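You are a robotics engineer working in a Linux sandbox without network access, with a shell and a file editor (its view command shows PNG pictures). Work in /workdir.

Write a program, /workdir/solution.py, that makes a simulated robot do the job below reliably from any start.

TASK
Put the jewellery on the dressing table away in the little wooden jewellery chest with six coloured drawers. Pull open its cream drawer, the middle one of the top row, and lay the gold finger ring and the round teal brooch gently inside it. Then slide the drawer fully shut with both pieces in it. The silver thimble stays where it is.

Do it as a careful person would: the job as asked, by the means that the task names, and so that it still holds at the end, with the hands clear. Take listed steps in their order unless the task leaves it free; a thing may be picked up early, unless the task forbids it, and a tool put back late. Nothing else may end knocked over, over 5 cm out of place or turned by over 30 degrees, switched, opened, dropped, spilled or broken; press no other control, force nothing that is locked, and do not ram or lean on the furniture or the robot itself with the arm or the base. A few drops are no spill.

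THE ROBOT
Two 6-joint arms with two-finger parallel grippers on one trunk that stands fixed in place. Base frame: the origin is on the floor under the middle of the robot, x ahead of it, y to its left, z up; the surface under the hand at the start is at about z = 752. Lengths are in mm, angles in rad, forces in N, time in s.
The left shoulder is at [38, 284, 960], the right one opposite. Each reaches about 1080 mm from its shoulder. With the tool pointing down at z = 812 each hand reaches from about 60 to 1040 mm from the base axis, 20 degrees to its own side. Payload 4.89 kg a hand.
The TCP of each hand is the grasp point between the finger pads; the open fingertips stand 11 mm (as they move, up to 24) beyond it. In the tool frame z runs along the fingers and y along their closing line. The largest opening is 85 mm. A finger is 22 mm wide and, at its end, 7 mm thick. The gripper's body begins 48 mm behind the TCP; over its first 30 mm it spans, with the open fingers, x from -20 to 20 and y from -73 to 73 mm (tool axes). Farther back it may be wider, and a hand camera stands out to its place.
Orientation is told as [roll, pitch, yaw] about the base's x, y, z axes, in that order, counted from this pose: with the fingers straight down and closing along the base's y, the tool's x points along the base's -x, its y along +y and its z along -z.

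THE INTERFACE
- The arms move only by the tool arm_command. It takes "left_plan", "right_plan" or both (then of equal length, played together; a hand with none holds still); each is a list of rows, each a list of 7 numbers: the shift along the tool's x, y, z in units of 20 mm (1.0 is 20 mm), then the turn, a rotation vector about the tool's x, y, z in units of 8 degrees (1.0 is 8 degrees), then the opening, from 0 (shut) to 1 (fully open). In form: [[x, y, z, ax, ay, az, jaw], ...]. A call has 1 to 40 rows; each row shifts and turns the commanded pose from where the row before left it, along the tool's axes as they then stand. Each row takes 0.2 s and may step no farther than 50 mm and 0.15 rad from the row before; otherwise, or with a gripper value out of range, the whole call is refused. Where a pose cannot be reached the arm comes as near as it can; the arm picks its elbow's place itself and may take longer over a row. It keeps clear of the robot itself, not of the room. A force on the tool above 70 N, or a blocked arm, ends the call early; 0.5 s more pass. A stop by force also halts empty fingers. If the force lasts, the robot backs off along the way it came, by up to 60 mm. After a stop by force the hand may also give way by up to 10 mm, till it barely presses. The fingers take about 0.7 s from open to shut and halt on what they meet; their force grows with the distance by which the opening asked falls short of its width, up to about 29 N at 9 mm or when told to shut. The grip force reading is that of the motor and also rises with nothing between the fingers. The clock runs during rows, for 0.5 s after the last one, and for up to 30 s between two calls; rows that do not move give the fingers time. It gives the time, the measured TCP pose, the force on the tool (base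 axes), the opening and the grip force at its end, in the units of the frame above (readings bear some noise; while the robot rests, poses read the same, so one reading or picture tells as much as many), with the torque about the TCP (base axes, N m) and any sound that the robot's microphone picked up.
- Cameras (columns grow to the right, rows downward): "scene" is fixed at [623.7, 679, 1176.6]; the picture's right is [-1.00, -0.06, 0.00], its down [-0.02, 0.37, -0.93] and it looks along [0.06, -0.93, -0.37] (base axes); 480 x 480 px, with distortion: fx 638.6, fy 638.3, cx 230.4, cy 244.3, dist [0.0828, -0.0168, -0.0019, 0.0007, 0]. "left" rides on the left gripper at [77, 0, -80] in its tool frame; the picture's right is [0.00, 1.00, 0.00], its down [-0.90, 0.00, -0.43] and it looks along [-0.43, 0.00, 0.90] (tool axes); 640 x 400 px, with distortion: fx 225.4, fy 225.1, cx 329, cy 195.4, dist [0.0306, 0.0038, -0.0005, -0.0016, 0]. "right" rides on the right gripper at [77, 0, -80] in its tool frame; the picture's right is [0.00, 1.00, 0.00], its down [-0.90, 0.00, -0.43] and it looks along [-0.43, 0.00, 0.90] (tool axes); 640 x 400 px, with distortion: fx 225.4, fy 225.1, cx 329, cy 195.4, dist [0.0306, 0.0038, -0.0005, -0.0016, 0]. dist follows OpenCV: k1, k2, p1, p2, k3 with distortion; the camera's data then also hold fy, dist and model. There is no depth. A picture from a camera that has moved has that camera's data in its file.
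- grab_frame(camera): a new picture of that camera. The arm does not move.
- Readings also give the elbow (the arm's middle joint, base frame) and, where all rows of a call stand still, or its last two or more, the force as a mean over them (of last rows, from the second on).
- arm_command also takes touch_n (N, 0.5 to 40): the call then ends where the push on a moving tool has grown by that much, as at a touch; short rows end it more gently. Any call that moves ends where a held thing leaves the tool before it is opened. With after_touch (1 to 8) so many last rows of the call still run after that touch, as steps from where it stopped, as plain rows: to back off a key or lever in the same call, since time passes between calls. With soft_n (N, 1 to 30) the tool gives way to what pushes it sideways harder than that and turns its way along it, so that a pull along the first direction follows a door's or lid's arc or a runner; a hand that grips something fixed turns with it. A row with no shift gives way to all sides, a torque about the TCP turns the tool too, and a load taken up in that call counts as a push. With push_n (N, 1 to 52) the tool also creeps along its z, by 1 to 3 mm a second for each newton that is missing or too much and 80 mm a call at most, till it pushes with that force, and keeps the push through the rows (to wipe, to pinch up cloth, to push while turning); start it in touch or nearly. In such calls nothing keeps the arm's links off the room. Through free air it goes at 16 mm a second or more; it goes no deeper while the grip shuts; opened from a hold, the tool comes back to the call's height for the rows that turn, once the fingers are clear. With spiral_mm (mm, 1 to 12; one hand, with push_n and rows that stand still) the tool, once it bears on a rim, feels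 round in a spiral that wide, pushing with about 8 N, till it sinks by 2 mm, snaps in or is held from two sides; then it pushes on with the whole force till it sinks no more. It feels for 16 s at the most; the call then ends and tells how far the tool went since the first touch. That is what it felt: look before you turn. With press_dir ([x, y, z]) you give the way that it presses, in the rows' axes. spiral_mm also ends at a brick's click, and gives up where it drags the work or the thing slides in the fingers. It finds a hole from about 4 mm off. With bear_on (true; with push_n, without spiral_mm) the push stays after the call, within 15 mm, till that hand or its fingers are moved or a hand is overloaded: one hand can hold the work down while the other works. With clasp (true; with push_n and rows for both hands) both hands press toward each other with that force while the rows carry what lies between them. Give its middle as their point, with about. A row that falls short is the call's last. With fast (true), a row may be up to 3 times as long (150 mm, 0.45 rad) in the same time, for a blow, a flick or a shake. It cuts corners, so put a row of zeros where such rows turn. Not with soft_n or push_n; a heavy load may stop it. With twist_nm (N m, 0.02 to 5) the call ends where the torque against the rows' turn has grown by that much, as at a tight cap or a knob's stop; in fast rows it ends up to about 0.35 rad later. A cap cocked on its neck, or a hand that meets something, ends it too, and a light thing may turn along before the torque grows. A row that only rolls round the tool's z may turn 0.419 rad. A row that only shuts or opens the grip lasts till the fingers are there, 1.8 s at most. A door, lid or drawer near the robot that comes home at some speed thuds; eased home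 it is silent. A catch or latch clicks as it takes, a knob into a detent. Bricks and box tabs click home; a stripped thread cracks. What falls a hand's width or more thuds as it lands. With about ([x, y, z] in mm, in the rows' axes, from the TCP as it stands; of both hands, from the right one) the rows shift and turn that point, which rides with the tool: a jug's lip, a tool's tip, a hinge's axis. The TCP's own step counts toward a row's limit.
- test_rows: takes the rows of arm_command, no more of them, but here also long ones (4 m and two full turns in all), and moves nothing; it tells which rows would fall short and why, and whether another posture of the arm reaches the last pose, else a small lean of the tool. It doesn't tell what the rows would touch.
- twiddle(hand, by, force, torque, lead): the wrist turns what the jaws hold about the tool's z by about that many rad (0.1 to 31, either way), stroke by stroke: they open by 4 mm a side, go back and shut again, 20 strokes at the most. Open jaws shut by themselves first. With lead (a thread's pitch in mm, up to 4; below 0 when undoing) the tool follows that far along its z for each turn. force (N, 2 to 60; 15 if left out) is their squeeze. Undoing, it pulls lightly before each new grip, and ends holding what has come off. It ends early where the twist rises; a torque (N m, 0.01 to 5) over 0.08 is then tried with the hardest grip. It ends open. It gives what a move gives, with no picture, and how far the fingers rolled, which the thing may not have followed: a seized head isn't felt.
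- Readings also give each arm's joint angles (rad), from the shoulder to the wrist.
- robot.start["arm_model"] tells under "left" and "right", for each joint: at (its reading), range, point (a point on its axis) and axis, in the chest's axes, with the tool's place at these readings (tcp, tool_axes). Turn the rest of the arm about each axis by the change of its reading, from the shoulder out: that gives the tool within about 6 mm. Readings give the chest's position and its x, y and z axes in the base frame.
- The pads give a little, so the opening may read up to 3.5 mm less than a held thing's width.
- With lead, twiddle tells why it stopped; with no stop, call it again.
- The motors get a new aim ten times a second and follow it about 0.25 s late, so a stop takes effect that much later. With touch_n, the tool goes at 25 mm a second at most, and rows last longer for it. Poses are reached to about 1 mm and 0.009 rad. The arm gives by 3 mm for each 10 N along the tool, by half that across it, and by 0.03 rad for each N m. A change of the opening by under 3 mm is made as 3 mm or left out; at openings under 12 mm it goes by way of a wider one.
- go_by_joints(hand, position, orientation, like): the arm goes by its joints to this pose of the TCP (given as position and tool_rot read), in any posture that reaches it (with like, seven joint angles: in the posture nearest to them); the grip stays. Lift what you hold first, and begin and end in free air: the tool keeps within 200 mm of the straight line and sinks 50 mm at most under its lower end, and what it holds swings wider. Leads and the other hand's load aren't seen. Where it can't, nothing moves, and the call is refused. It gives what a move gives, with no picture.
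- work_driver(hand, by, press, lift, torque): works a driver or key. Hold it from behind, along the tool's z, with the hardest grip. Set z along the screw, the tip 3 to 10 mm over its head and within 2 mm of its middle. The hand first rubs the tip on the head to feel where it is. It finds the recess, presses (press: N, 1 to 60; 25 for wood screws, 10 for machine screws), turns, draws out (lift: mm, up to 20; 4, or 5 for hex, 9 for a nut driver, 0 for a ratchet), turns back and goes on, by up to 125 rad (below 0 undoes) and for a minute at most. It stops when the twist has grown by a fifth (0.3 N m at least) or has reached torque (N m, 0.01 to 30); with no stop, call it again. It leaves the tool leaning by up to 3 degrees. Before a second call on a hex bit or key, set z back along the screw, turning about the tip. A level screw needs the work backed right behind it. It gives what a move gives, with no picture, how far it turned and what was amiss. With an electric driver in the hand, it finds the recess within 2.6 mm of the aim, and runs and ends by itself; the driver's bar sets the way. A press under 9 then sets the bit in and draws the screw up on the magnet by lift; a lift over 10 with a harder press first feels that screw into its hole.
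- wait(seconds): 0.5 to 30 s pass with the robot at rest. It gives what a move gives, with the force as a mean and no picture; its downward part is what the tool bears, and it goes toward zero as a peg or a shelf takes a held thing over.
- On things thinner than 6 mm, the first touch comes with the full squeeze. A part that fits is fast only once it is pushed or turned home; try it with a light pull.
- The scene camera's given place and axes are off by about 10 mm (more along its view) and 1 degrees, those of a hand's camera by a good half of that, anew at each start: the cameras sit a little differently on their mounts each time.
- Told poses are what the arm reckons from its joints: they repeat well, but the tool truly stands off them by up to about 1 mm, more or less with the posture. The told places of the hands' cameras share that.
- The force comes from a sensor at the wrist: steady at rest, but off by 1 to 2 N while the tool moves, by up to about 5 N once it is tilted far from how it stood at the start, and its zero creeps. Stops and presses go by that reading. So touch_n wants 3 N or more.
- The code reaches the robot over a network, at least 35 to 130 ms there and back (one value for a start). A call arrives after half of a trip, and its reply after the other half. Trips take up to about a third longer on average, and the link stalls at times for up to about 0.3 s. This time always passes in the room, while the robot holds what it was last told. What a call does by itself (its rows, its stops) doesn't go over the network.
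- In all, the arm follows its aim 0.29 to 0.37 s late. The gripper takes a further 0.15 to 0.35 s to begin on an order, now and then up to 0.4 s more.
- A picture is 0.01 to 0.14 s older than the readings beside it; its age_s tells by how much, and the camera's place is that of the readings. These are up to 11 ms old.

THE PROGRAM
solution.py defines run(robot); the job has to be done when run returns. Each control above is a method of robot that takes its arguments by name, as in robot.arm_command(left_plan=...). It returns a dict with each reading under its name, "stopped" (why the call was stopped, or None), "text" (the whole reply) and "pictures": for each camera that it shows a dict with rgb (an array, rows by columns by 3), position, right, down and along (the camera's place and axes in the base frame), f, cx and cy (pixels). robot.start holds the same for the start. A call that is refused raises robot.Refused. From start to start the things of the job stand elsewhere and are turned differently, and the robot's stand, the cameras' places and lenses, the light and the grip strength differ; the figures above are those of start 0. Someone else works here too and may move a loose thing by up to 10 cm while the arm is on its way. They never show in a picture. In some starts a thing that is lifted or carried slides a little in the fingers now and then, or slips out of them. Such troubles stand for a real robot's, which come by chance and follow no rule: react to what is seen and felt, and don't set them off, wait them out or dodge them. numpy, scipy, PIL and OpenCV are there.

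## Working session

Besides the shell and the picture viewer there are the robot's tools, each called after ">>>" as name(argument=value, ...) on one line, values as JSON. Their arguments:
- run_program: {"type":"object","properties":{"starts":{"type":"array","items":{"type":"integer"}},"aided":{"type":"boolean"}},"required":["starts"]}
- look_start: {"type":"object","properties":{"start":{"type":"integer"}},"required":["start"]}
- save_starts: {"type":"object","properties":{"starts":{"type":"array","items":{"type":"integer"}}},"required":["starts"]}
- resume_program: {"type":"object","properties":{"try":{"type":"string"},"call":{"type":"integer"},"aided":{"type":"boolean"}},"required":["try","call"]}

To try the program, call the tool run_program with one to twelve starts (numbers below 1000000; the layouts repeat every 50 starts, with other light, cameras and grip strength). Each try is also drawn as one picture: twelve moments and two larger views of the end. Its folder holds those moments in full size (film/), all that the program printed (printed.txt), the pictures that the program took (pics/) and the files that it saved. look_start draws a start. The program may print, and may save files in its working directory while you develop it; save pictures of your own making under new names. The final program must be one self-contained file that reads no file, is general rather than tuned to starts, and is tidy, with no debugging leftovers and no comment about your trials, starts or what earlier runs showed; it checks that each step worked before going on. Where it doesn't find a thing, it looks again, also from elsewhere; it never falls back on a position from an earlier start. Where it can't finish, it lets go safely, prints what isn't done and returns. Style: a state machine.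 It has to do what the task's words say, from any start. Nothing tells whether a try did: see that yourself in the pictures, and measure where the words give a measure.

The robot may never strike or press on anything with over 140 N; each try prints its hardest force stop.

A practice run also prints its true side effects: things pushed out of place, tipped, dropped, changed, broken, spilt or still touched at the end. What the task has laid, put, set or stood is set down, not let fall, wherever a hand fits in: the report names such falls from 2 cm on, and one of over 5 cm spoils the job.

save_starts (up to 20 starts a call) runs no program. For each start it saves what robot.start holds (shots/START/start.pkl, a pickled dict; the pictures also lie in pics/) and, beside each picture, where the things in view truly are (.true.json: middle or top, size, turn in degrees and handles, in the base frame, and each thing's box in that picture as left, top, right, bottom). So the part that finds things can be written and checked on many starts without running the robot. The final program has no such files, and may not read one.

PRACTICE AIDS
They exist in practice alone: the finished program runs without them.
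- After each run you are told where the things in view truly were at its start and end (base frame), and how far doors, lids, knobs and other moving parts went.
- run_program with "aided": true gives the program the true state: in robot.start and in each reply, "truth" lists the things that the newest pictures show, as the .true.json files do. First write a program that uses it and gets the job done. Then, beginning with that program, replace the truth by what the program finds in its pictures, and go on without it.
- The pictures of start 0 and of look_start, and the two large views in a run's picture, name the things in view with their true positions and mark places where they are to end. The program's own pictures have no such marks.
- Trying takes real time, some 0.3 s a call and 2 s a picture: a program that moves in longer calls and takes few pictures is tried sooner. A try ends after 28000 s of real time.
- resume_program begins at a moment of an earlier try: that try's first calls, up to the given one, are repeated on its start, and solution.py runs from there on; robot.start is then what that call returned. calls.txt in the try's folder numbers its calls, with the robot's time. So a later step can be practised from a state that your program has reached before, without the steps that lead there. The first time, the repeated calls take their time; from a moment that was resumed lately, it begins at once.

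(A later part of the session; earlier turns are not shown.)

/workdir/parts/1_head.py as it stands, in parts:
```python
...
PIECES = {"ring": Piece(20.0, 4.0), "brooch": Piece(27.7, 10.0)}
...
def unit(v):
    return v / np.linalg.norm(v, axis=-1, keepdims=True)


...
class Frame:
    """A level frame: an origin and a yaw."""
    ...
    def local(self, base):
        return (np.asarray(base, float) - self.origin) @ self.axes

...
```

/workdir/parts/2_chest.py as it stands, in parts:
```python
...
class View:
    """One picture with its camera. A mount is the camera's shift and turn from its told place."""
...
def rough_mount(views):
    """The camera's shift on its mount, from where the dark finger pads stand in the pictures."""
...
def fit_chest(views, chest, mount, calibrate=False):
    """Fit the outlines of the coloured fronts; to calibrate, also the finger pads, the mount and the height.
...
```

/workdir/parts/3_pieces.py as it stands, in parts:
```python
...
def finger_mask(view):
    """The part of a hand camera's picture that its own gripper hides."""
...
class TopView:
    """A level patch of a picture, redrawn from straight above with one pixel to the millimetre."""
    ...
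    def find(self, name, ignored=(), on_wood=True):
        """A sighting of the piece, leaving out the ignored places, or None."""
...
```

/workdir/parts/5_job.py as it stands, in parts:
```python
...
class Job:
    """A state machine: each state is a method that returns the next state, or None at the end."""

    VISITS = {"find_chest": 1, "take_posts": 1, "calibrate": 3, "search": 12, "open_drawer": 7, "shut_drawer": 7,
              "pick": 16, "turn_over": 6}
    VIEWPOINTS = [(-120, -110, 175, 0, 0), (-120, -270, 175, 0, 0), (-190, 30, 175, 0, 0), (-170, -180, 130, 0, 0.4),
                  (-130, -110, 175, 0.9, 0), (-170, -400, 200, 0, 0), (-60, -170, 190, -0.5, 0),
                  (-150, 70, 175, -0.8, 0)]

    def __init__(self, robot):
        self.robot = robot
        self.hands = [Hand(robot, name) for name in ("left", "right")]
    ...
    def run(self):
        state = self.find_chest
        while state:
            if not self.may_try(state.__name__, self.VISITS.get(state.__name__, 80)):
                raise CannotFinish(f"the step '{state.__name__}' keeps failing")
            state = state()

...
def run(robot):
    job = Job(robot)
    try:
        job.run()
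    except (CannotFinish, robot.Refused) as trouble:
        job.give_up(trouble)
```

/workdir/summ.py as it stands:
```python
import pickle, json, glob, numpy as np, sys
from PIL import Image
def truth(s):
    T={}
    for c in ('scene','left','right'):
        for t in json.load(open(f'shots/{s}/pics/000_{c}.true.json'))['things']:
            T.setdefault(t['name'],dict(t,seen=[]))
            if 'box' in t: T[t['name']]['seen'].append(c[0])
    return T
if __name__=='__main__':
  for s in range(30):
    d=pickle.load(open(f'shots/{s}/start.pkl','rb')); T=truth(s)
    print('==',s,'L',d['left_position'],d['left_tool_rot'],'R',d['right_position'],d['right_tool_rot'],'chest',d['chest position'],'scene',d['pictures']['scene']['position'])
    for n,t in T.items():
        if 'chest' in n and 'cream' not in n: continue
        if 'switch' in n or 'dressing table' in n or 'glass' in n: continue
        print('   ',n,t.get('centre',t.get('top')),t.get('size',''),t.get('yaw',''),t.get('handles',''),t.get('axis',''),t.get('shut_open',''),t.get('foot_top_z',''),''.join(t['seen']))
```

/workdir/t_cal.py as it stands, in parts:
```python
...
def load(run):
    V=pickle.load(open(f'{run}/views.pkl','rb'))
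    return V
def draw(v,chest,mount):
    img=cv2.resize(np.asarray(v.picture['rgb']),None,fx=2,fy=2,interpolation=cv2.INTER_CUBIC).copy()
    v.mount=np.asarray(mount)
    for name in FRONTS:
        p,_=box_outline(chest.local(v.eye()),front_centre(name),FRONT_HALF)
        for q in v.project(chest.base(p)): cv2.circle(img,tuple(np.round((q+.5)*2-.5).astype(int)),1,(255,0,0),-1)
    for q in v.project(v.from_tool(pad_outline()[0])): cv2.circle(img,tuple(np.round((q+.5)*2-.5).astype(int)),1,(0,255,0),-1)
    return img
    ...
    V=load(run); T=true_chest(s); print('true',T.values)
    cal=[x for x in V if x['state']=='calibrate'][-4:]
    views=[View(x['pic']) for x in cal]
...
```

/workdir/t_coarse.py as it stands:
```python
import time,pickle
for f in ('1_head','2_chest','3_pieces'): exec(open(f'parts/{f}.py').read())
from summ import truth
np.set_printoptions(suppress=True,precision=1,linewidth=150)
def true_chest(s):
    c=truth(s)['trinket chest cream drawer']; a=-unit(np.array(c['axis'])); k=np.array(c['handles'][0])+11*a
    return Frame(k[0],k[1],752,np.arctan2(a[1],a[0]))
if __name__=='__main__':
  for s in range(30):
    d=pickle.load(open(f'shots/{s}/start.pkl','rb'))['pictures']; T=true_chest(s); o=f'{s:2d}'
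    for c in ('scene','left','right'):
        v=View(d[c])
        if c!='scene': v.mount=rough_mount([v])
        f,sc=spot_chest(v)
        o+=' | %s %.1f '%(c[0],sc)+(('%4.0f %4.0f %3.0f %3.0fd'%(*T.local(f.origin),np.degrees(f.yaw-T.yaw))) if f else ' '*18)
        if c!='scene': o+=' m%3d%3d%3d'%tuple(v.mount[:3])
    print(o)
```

View /tmp/cal.png

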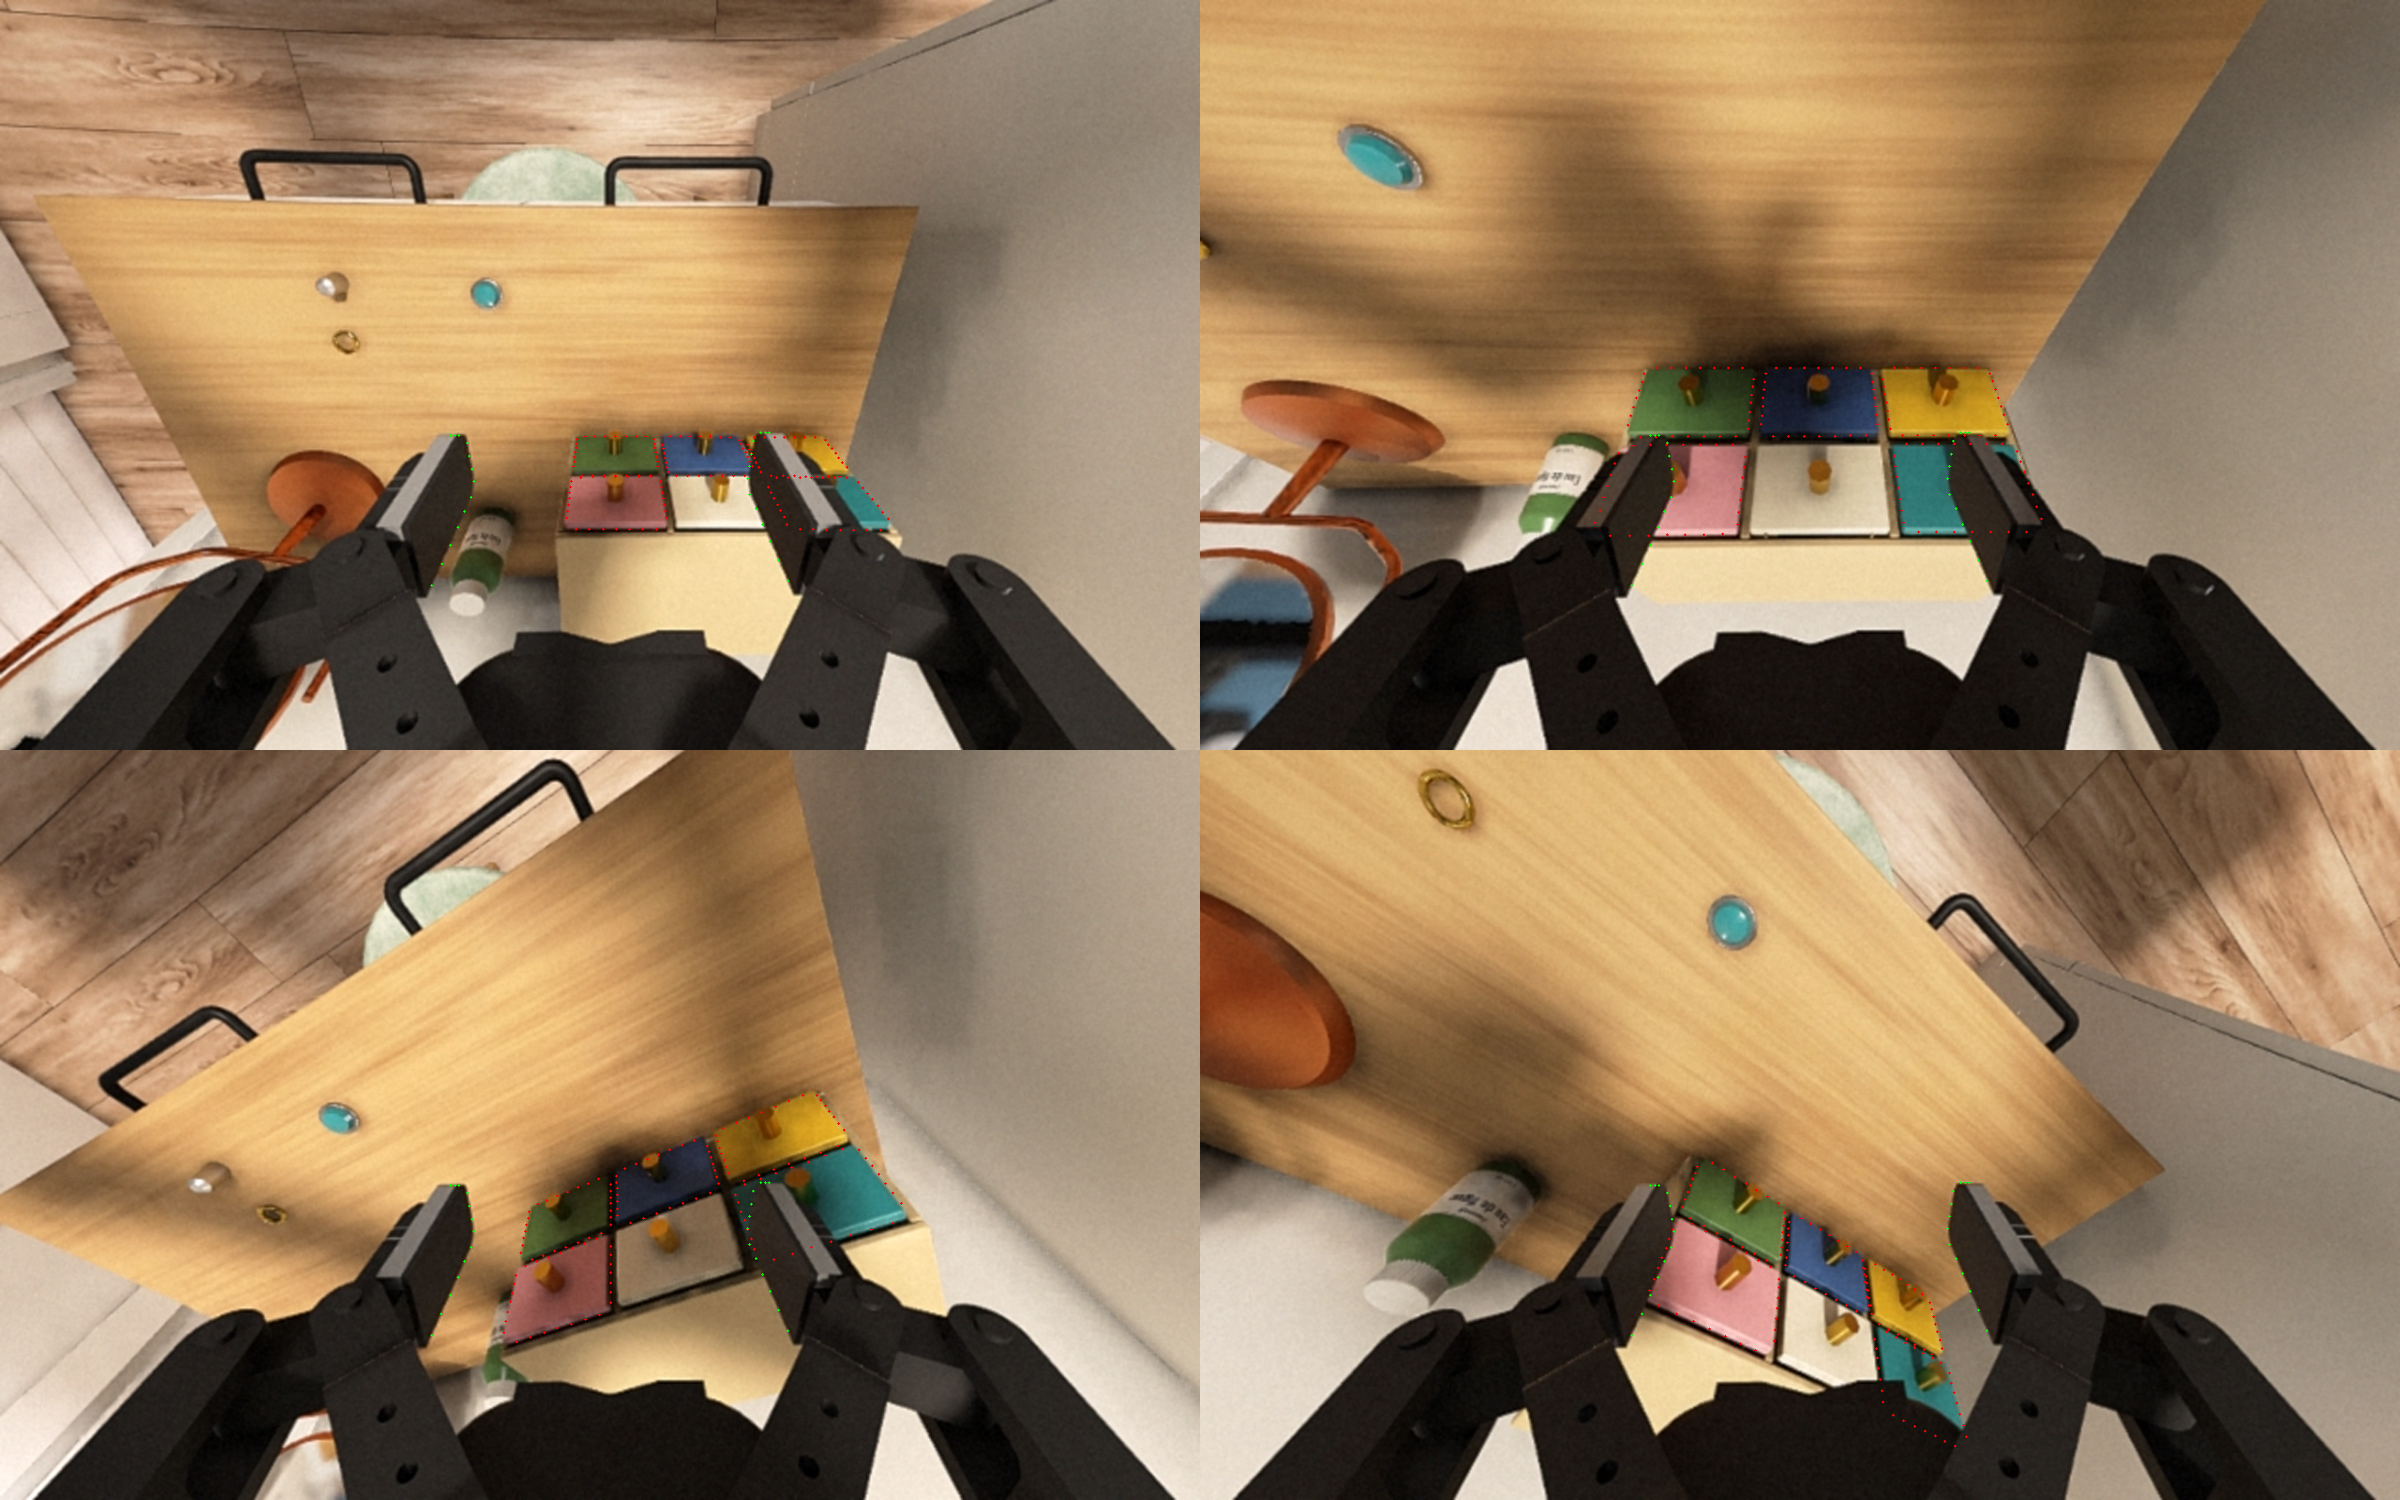

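```bash
cd /workdir; python3 - <<'EOF'
from summ import truth
print(sorted({round(truth(s)['trinket chest cream drawer']['handles'][0][2],1) for s in range(30)}))
EOF
cat > t_cal2.py <<'EOF'
import time,pickle,sys,glob,os
from multiprocessing import Pool
src=''.join(open(f'parts/{f}.py').read() for f in ('1_head','2_chest','3_pieces'))
for a in sys.argv[1:]:
    old,new=a.split('=>'); assert old in src,old; src=src.replace(old,new)
exec(src)
from summ import truth
from t_coarse import true_chest
np.set_printoptions(suppress=True,precision=1,linewidth=190,floatmode='fixed')
def one(run):
    s=int(run.split('start')[1])%50
    V=pickle.load(open(f'{run}/views.pkl','rb')); T=true_chest(s); tr=truth(s)
    cal=[x for x in V if x['state']=='calibrate'][-4:]
    if len(cal)<4: return None
    views=[View(x['pic']) for x in cal]
    c,m,n=fit_chest(views,Frame(*cal[-1]['chest']),rough_mount(views),True)
    e=np.r_[T.local(c.origin),np.degrees(c.yaw-T.yaw)]
    o=f'{run[5:]:12s} {e} n{n} m{m[:3]}'
    pe=[]
    for name in PIECES:
        x=[x for x in V if x['state']=='pick' and x['piece']==name]
        if not x: continue
        x=x[0]; v=View(x['pic'],m,x['opening']); t=[t for k,t in tr.items() if name in k][0]; p=np.array(t.get('centre',t.get('top')))
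        a,b,_=c.local(p).round()
        top=TopView(v,c,(a-60,a+60),(b-60,b+60),2.0,finger_mask(v)); seen=top.find(name)
        if seen:
            d=(seen.point-p); ax=v.axes[0]; lat=d[:2]@unit(ax[:2]); lon=d[:2]@unit(np.array([ax[1],-ax[0]]))
            o+=f' {name} {lat:5.1f} {lon:5.1f}'
            if np.hypot(lat,lon)<8: pe.append((lat,lon))
    fe=[]
    for x in V:
        if x['state'] in('open_drawer','shut_drawer','lay_in'):
            v=View(x['pic'],m,x['opening']); c2,_,n2=fit_chest([v],c,m)
            fe.append((n2,*T.local(c2.origin)[:2],np.degrees(c2.yaw-T.yaw)))
    fe=np.array(fe)
    if len(fe): o+=f' | n {fe[:,0].astype(int)} yaw {fe[:,3]}'
    return o,e,pe,fe
if __name__=='__main__':
    runs=sorted(r for r in glob.glob('runs/0*') if os.path.exists(r+'/views.pkl') and r[5:8] in('016','017','021','024','025','026','027','028'))
    R=[r for r in Pool(6).map(one,runs) if r]
    for r in R: print(r[0])
    np.set_printoptions(precision=2)
    E=np.array([r[1] for r in R]); print('chest mean',E.mean(0),'sd',E.std(0),'max',abs(E).max(0))
    P=np.array([p for r in R for p in r[2]]); print('piece mean',P.mean(0),'sd',P.std(0),'max',abs(P).max(0))
    F=np.concatenate([r[3] for r in R if len(r[3])]); F=F[F[:,0]>=30]; print('follow',len(F),F.mean(0),F.std(0),abs(F).max(0))
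EOF
nproc; time python3 t_cal2.py
```

```text
[848.0]
2
016_start0   [ 0.1  1.6  0.2 -0.1] n381 m[ -4.3 -10.5  -4.5] ring  -0.3   0.3 brooch   0.4  -1.3 | n [92 57 62 60 46 63 59 96] yaw [-0.2 -0.1 -0.1 -0.0 -0.2 -0.0 -0.2  0.0]
016_start12  [ 0.9 -0.8 -0.3 -0.3] n325 m[ 0.2 -0.3 -4.6] ring   0.3   1.3 brooch  -1.0  -3.7 | n [ 83  66  61  52  40  51  50 104] yaw [-0.2  0.3  0.0  0.1  0.2  0.1 -0.2  0.0]
016_start14  [-0.7  0.4 -0.3  0.1] n358 m[-0.5 -0.7  8.2] ring  -0.0  -1.5 brooch   0.3  -3.0 | n [83 45 39 31 39 34 57 86] yaw [ 0.2  0.1  0.4  0.6  0.8  0.7  0.1 -0.3]
016_start23  [-2.0 -0.2 -1.2 -0.3] n323 m[-2.9 -1.4 -6.2] ring  -0.2  -1.2 brooch  -0.1  -2.9 | n [ 74  57  60  59  39  56  49 101] yaw [-0.5 -0.2 -0.4 -0.3 -0.3 -0.3 -0.7 -0.4]
016_start6   [-1.1 -1.1 -1.2 -0.3] n377 m[ 1.7 -4.0  9.5] ring  -0.8  -0.2 brooch  -0.8  -2.7 | n [94 54 56 52 49 55 54 85] yaw [-0.1  0.0 -0.1 -0.1 -0.1 -0.0 -0.1  0.3]
016_start7   [-0.4 -0.1 -1.5 -0.1] n368 m[-3.8  1.9  6.1] ring   0.4  -0.1 brooch   0.2  -2.3 | n [ 95  55  59  51  42  51  51 102] yaw [ 0.1  0.1  0.0  0.0 -0.0  0.0 -0.3 -0.1]
017_start10  [-0.6  1.3 -0.1 -0.1] n380 m[  2.1  -1.2 -12.2] ring   1.0  -0.7 | n [103  67  49 116] yaw [-0.0  0.2 -0.0  0.1]
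017_start11  [-0.5  0.1 -1.1 -0.2] n336 m[3.1 5.0 6.1] ring   0.7   0.1 brooch  -0.3  -0.7 | n [87 41 43 44 25 47 51 81] yaw [-0.0  0.2  0.1  0.1  0.3 -0.0 -0.1  0.1]
017_start13  [-1.5  0.6 -0.4 -0.0] n314 m[ 2.9 -4.9  1.5] ring   0.4  -1.7
017_start16  [-1.9  1.0  0.2  0.1] n293 m[-2.6  1.6  9.6] ring   0.4  -1.0 brooch   0.7  -2.8 | n [68 53 50 41 36 39 37 91] yaw [ 0.1  0.2 -0.1  0.2  0.1  0.1 -0.1 -0.1]
017_start18  [-1.9 -0.2 -1.2 -0.2] n277 m[-2.3  6.3 -2.4] ring  -0.1  -0.5 brooch   0.0  -2.6 | n [70 35 31 38 21 37 41 66] yaw [-0.3 -0.2  0.1 -0.1  0.4 -0.0 -0.3 -0.4]
017_start21  [ 0.6  1.2  0.3 -0.1] n370 m[-1.1  1.9 -0.9] ring   0.8   0.7 brooch   0.8  -0.9 | n [107  58  64  56  37  51  60  88] yaw [-0.1 -0.0 -0.2  0.0 -0.0  0.0 -0.0 -0.4]
017_start25  [-1.8  0.7 -0.2 -0.4] n263 m[ 0.9  0.9 -1.5] ring   0.8  -0.7 brooch   0.8  -2.2 | n [60 43 44 40 20 46 42 70] yaw [-0.6 -0.6 -0.6 -0.7 -0.2 -0.7 -0.2 -1.1]
017_start4   [-0.2  1.1  0.4 -0.4] n315 m[2.8 1.8 2.3] ring   0.9  -0.4 brooch   0.4  -2.4 | n [82 40 39 45 31 47 49 89] yaw [-0.2 -0.2 -0.3 -0.3 -0.1 -0.3 -0.5 -0.4]
017_start5   [-0.7  0.8 -0.4 -0.1] n351 m[-4.4  1.8 11.2] ring   0.1  -0.8 brooch   0.2  -2.4 | n [84 58 55 53 41 59 55 90] yaw [-0.1  0.1  0.0  0.1  0.0  0.1 -0.2 -0.0]
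017_start8   [-1.2  0.7  0.1 -0.1] n385 m[-2.4 -3.7 12.1] ring   0.3  -1.7 brooch   0.5  -2.9 | n [ 87  61  65  50  45  50  53 108] yaw [-0.3  0.1 -0.3 -0.1 -0.2 -0.2 -0.4 -0.4]
021_start10  [-0.2  1.3 -0.1 -0.2] n372 m[  2.2  -1.4 -12.0] ring   1.0   0.1 brooch   0.9  -1.1 | n [ 97  73  65  62  52  60  47 116] yaw [-0.1 -0.1 -0.1 -0.2 -0.0 -0.1 -0.4 -0.1]
021_start13  [-1.0  1.0 -0.1 -0.0] n316 m[ 2.7 -5.1  1.6] ring   0.7  -0.4 brooch   0.8  -2.9 | n [ 77  54  51  39  42  41  44 101] yaw [ 0.0  0.3  0.1  0.0  0.1  0.0  0.1 -0.1]
021_start17  [-0.4  1.3 -1.3 -0.2] n318 m[-1.6  2.7  2.8] ring   0.5   0.3 brooch   1.6  -1.3 | n [81 48 43 47 31 48 49 80] yaw [-0.1 -0.2 -0.3 -0.2 -0.5 -0.2 -0.5 -0.3]
021_start19  [-0.3 -0.2 -0.2 -0.1] n339 m[ 0.9 -2.1 17.0] ring  -0.9  -0.5 brooch  -0.7  -1.7 | n [ 80  65  60  55  49  56  56 110] yaw [-0.2  0.2 -0.0 -0.0 -0.0 -0.0 -0.1  0.3]
021_start20  [-0.6  0.7 -0.5 -0.2] n361 m[-1.9  2.1 -2.4] ring  -0.8   0.4 brooch  -0.7  -1.9 | n [102  61  58  53  44  52  51  97] yaw [-0.0  0.2  0.1 -0.0  0.1  0.1 -0.2  0.0]
021_start22  [-1.1 -0.5 -1.5 -0.1] n370 m[-2.4 -0.2  0.9] ring  -1.1  -0.9 brooch  -0.6  -2.7 | n [90 53 52 46 37 46 51 85] yaw [-0.1 -0.2 -0.1 -0.2 -0.5 -0.2 -0.3 -0.2]
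021_start24  [-0.8  0.9  0.1 -0.2] n288 m[2.9 1.2 5.9] ring   0.5  -1.2 brooch   0.7  -2.0 | n [74 37 34 38 21 33 49 79] yaw [-0.1 -0.1 -0.2 -0.2 -0.2 -0.2 -0.2 -0.5]
021_start26  [-0.5 -0.9 -1.2 -0.2] n339 m[-3.2 -2.4 -0.7] ring   0.3  -1.1 brooch  -1.2 -59.8 | n [82 47 54 50 31 50 51 86] yaw [-0.2 -0.1  0.1  0.1 -0.5  0.0 -0.2  0.1]
024_start1   [-0.4  0.0 -0.0 -0.1] n361 m[-4.3  0.2 -3.1] ring   0.2  -0.2 brooch   0.5  -1.4 | n [88 57 53 48 36 48 51 84] yaw [-0.0  0.1  0.2  0.1 -0.0  0.1 -0.1  0.1]
024_start27  [-0.3 -0.1 -0.7 -0.2] n317 m[-2.2 -0.1 -8.0] ring  -0.3  -0.2 brooch  -0.2  -1.4 | n [85 47 32 37 49 80] yaw [-0.3 -0.2 -0.8 -0.4 -0.6 -0.7]
024_start28  [-0.0  0.0 -3.4 -0.7] n316 m[  0.7   3.5 -14.1] ring  -0.0   0.1 | n [75 38] yaw [-0.6 -2.2]
024_start29  [-0.7  1.0  0.0 -0.1] n305 m[ 0.9 -0.4 14.8] ring  -0.2  -0.2 brooch -53.4  -3.0 | n [89 53 47 46 32 44 54 99] yaw [0.1 0.1 0.1 0.2 0.6 0.1 0.0 0.1]
chest mean [-0.69  0.42 -0.55 -0.18] sd [0.69 0.74 0.80 0.15] max [1.98 1.63 3.45 0.68]
piece mean [ 0.17 -1.20] sd [0.60 1.12] max [1.57 3.68]
follow 200 [59.22 -0.34  0.22 -0.10] [20.09  0.78  1.08  0.30] [116.00   3.04   4.08   2.19]
real	0m14.124s
user	0m25.798s
sys	0m1.442s
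```

```bash
cd /workdir; time python3 t_cal2.py 'np.arange(10) if calibrate=>np.r_[0,1,3:10] if calibrate' 'values = np.r_[chest.values, mount]=>values = np.r_[chest.values, mount]; values[2]=752'
```

```text
016_start0   [ 0.1  1.6  0.0 -0.1] n382 m[ -4.3 -10.4  -4.5] ring  -0.3   0.4 brooch   0.4  -1.2 | n [91 57 62 60 46 63 59 96] yaw [-0.2 -0.1 -0.1 -0.0 -0.2 -0.0 -0.2  0.0]
016_start12  [ 0.8 -0.8  0.0 -0.2] n323 m[ 0.2 -0.3 -4.6] ring   0.3   1.1 brooch  -1.0  -3.7 | n [ 84  67  62  52  41  51  50 104] yaw [-0.2  0.3  0.1  0.1  0.2  0.1 -0.2  0.0]
016_start14  [-0.8  0.5  0.0  0.1] n353 m[-0.6 -0.7  8.2] ring  -0.0  -1.6 brooch   0.3  -3.1 | n [81 45 36 30 38 33 57 85] yaw [ 0.3  0.1  0.4  0.8  0.9  0.8  0.1 -0.3]
016_start23  [-2.2 -0.1  0.0 -0.4] n316 m[-3.1 -1.7 -6.2] ring  -0.2  -1.5 brooch  -0.1  -3.3 | n [74 59 61 58 39 54 47 99] yaw [-0.5 -0.1 -0.5 -0.3 -0.2 -0.4 -0.6 -0.5]
016_start6   [-1.3 -1.0  0.0 -0.3] n380 m[ 1.5 -4.2  9.4] ring  -0.8  -0.5 brooch  -0.7  -3.1 | n [94 56 54 46 46 49 55 90] yaw [-0.4  0.2  0.2 -0.0 -0.3  0.0 -0.0  0.4]
016_start7   [-0.6 -0.1  0.0 -0.1] n362 m[-4.0  1.6  6.0] ring   0.3  -0.8 brooch   0.1  -2.6 | n [80 57 47 44 39 46 51 99] yaw [ 0.5  0.1  0.1  0.1 -0.4  0.0 -0.2 -0.1]
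017_start10  [-0.7  1.3  0.0 -0.1] n381 m[  2.1  -1.2 -12.2] ring   1.0  -0.8 | n [103  67  49 115] yaw [-0.0  0.2 -0.0  0.1]
017_start11  [-0.8  0.3  0.0 -0.3] n328 m[2.8 4.9 6.0] ring   0.8  -0.1 brooch  -0.3  -1.0 | n [83 40 40 40 25 47 48 76] yaw [-0.2  0.2  0.1  0.2  0.8 -0.2 -0.5 -0.0]
017_start13  [-1.5  0.6  0.0  0.0] n312 m[ 2.9 -5.0  1.5] ring   0.5  -1.4
017_start16  [-2.0  1.0  0.0  0.2] n291 m[-2.5  1.6  9.6] ring   0.4  -1.0 brooch   0.7  -2.8 | n [69 52 50 41 36 39 37 91] yaw [ 0.1  0.2 -0.1  0.2  0.0  0.1 -0.1 -0.1]
017_start18  [-2.0  0.0  0.0 -0.3] n274 m[-2.6  6.0 -2.4] ring  -0.1  -0.7 brooch   0.0  -2.9 | n [67 32 32 33 19 33 41 63] yaw [-0.3 -0.1  0.1  0.1  1.2  0.9 -0.2 -0.4]
017_start21  [ 0.7  1.2  0.0 -0.1] n367 m[-1.0  2.0 -0.9] ring   0.7   0.8 brooch   0.8  -0.8 | n [105  60  63  56  37  52  61  89] yaw [-0.0 -0.0 -0.2 -0.0 -0.0  0.0 -0.0 -0.4]
017_start25  [-1.9  0.8  0.0 -0.3] n264 m[ 0.8  0.9 -1.6] ring   0.8  -0.7 brooch   0.8  -2.2 | n [59 43 39 40 21 45 42 69] yaw [-0.6 -0.6 -0.7 -0.6 -0.1 -0.6 -0.1 -1.1]
017_start4   [-0.2  1.1  0.0 -0.4] n315 m[2.9 1.9 2.3] ring   0.8  -0.3 brooch   0.4  -2.2 | n [83 39 39 46 31 46 51 91] yaw [-0.2 -0.2 -0.2 -0.3 -0.2 -0.3 -0.5 -0.3]
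017_start5   [-0.7  0.8  0.0 -0.1] n353 m[-4.4  1.6 11.1] ring   0.1  -0.9 brooch   0.2  -2.5 | n [83 59 57 48 40 60 54 90] yaw [-0.1  0.2  0.1  0.1 -0.0  0.2 -0.2 -0.0]
017_start8   [-1.2  0.7  0.0 -0.1] n385 m[-2.4 -3.7 12.1] ring   0.3  -1.6 brooch   0.5  -2.8 | n [ 85  62  64  50  45  50  55 109] yaw [-0.3  0.1 -0.3 -0.2 -0.2 -0.2 -0.4 -0.4]
021_start10  [-0.2  1.3  0.0 -0.2] n372 m[  2.2  -1.4 -12.0] ring   1.0   0.1 brooch   0.9  -1.1 | n [ 97  72  65  62  52  60  47 116] yaw [-0.1 -0.1 -0.1 -0.2 -0.0 -0.1 -0.4 -0.1]
021_start13  [-1.0  1.0  0.0 -0.1] n317 m[ 2.7 -5.2  1.6] ring   0.7  -0.4 brooch   0.8  -3.0 | n [ 75  54  52  39  41  41  44 101] yaw [ 0.0  0.3  0.1  0.0  0.2  0.0  0.1 -0.0]
021_start17  [-0.6  1.3  0.0 -0.2] n311 m[-1.8  2.4  2.7] ring   0.5  -0.0 brooch   1.5  -1.6 | n [77 51 35 43 33 45 48 81] yaw [-0.3 -0.0 -0.3 -0.3 -0.7 -0.3 -0.5 -0.2]
021_start19  [-0.3 -0.2  0.0 -0.1] n339 m[ 0.9 -2.2 17.0] ring  -0.9  -0.6 brooch  -0.7  -1.7 | n [ 81  65  60  55  48  59  56 108] yaw [-0.3  0.3 -0.0 -0.0 -0.0 -0.0 -0.1  0.3]
021_start20  [-0.6  0.7  0.0 -0.2] n361 m[-1.9  2.0 -2.4] ring  -0.8   0.2 brooch  -0.6  -2.0 | n [101  60  57  52  44  51  51  97] yaw [-0.0  0.2  0.3  0.1  0.1  0.1 -0.2  0.1]
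021_start22  [-1.4 -0.3  0.0 -0.1] n368 m[-2.7 -0.6  0.8] ring  -1.2  -1.3 brooch  -0.6  -3.2 | n [86 56 51 47 37 47 51 88] yaw [-0.4  0.1  0.4 -0.2 -0.8 -0.2 -0.2 -0.3]
021_start24  [-0.7  0.9  0.0 -0.2] n283 m[3.0 1.2 5.9] ring   0.5  -1.2 brooch   0.7  -2.0 | n [74 37 35 38 21 31 49 79] yaw [-0.1 -0.1 -0.1 -0.2 -0.3 -0.3 -0.2 -0.5]
021_start26  [-0.8 -0.8  0.0 -0.2] n338 m[-3.4 -2.7 -0.8] ring   0.2  -1.5 brooch  -1.3 -59.3 | n [78 43 44 42 27 40 51 85] yaw [-0.1 -0.2  0.1 -0.1 -0.8  0.0 -0.1  0.2]
024_start1   [-0.3  0.1  0.0 -0.1] n358 m[-4.3  0.2 -3.1] ring   0.2  -0.2 brooch   0.5  -1.4 | n [87 57 53 48 36 48 51 84] yaw [-0.1  0.1  0.2  0.1 -0.0  0.1 -0.1  0.1]
024_start27  [-0.5 -0.1  0.0 -0.3] n317 m[-2.3 -0.2 -8.1] ring  -0.3  -0.3 brooch  -0.1  -1.7 | n [81 45 31 37 45 80] yaw [-0.4 -0.2 -1.1 -0.3 -0.7 -0.7]
024_start28  [-0.5  0.3  0.0 -0.4] n302 m[  0.3   5.2 -17.5] ring  -0.2   0.4 | n [76 38] yaw [-0.3 -1.9]
024_start29  [-0.7  1.0  0.0 -0.0] n306 m[ 0.9 -0.4 14.8] ring  -0.3  -0.2 brooch -53.4  -3.0 | n [89 53 47 47 32 44 53 99] yaw [0.1 0.1 0.1 0.2 0.6 0.1 0.1 0.1]
chest mean [-0.78  0.47  0.00 -0.17] sd [0.72 0.69 0.00 0.13] max [2.22 1.60 0.00 0.41]
piece mean [ 0.17 -1.31] sd [0.60 1.15] max [1.50 3.73]
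follow 199 [58.50 -0.44  0.14 -0.09] [20.15  0.85  1.18  0.32] [116.00   3.53   4.12   1.95]
real	0m13.121s
user	0m24.441s
sys	0m1.237s
```

```bash
cd /workdir; cat > /tmp/a.py <<'EOF'
import sys; sys.path.insert(0,'/workdir')
from t_cal import *
from PIL import Image
run='runs/024_start28'; V=load(run); T=true_chest(28)
cal=[x for x in V if x['state']=='calibrate'][-4:]
views=[View(x['pic']) for x in cal]
for z in (-10,-14,-18,-22,-26):
  for y in (2,5,8):
    c,m,n=fit_chest(views,T,np.array([1,y,z,0,0,0.]),True); print(y,z,T.local(c.origin),np.degrees(c.yaw).round(2),m[:3],np.degrees(m[3:]),n)
c,m,n=fit_chest(views,T,np.array([1,5,-18,0,0,0.]),True)
c0,m0,n=fit_chest(views,T,np.array([2,2,-14,0,0,0.]),True)
x=V[7]; v=View(x['pic'],m,x['opening']); c2,_,n2=fit_chest([v],c,m); print(T.local(c2.origin),np.degrees(c2.yaw),n2)
a=draw(v,c2,m); 
def crop(im): return cv2.resize(im[380:700,360:960],None,fx=2,fy=2,interpolation=cv2.INTER_CUBIC)
b=np.hstack([crop(draw(views[3],c0,m0)),crop(draw(views[3],c,m))])
Image.fromarray(a).save('/tmp/cal.png');Image.fromarray(b).save('/tmp/cal2.png')
EOF
python3 /tmp/a.py
```

```text
2 -10 [-0.07  0.03 -3.41] -0.67 [  0.71   3.49 -14.16] [0.82 0.64 0.32] 315
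5 -10 [-0.13  0.01 -3.42] -0.68 [  0.74   3.5  -14.14] [0.83 0.63 0.33] 313
8 -10 [-0.03  0.01 -3.4 ] -0.66 [  0.71   3.49 -14.19] [0.82 0.63 0.32] 315
2 -14 [-0.07  0.04 -3.45] -0.68 [  0.71   3.47 -14.12] [0.82 0.64 0.32] 314
5 -14 [-0.11  0.02 -3.36] -0.66 [  0.69   3.5  -14.2 ] [0.83 0.64 0.31] 313
8 -14 [-0.07  0.2  -2.84] -0.86 [  0.88   3.81 -14.74] [0.84 0.65 0.46] 318
2 -18 [-0.28  0.05 -3.04] -0.61 [  0.34   3.19 -14.52] [0.75 0.71 0.29] 313
5 -18 [ 0.04  0.27 -2.71] -0.9 [  0.91   3.84 -14.89] [0.82 0.67 0.5 ] 319
8 -18 [-0.46  0.38 -0.04] -0.43 [  0.35   5.19 -17.55] [0.82 0.75 0.18] 309
2 -22 [-0.85 -0.02 -1.58] -0.22 [ -1.02   2.27 -16.4 ] [0.5  0.91 0.08] 307
5 -22 [-0.45  0.34  0.  ] -0.42 [  0.34   5.21 -17.57] [0.81 0.74 0.17] 309
8 -22 [-0.06  0.13 -2.91] -0.83 [  0.87   3.78 -14.65] [0.84 0.64 0.45] 315
2 -26 [-0.41  0.37 -0.21] -0.44 [  0.34   5.08 -17.32] [0.81 0.75 0.18] 312
5 -26 [-0.45  0.31  0.16] -0.4 [  0.33   5.29 -17.72] [0.81 0.74 0.17] 307
8 -26 [-0.43  0.3   0.1 ] -0.42 [  0.36   5.29 -17.61] [0.81 0.74 0.17] 308
[-2.36  1.71 -2.71] -2.4436940577912583 39
```

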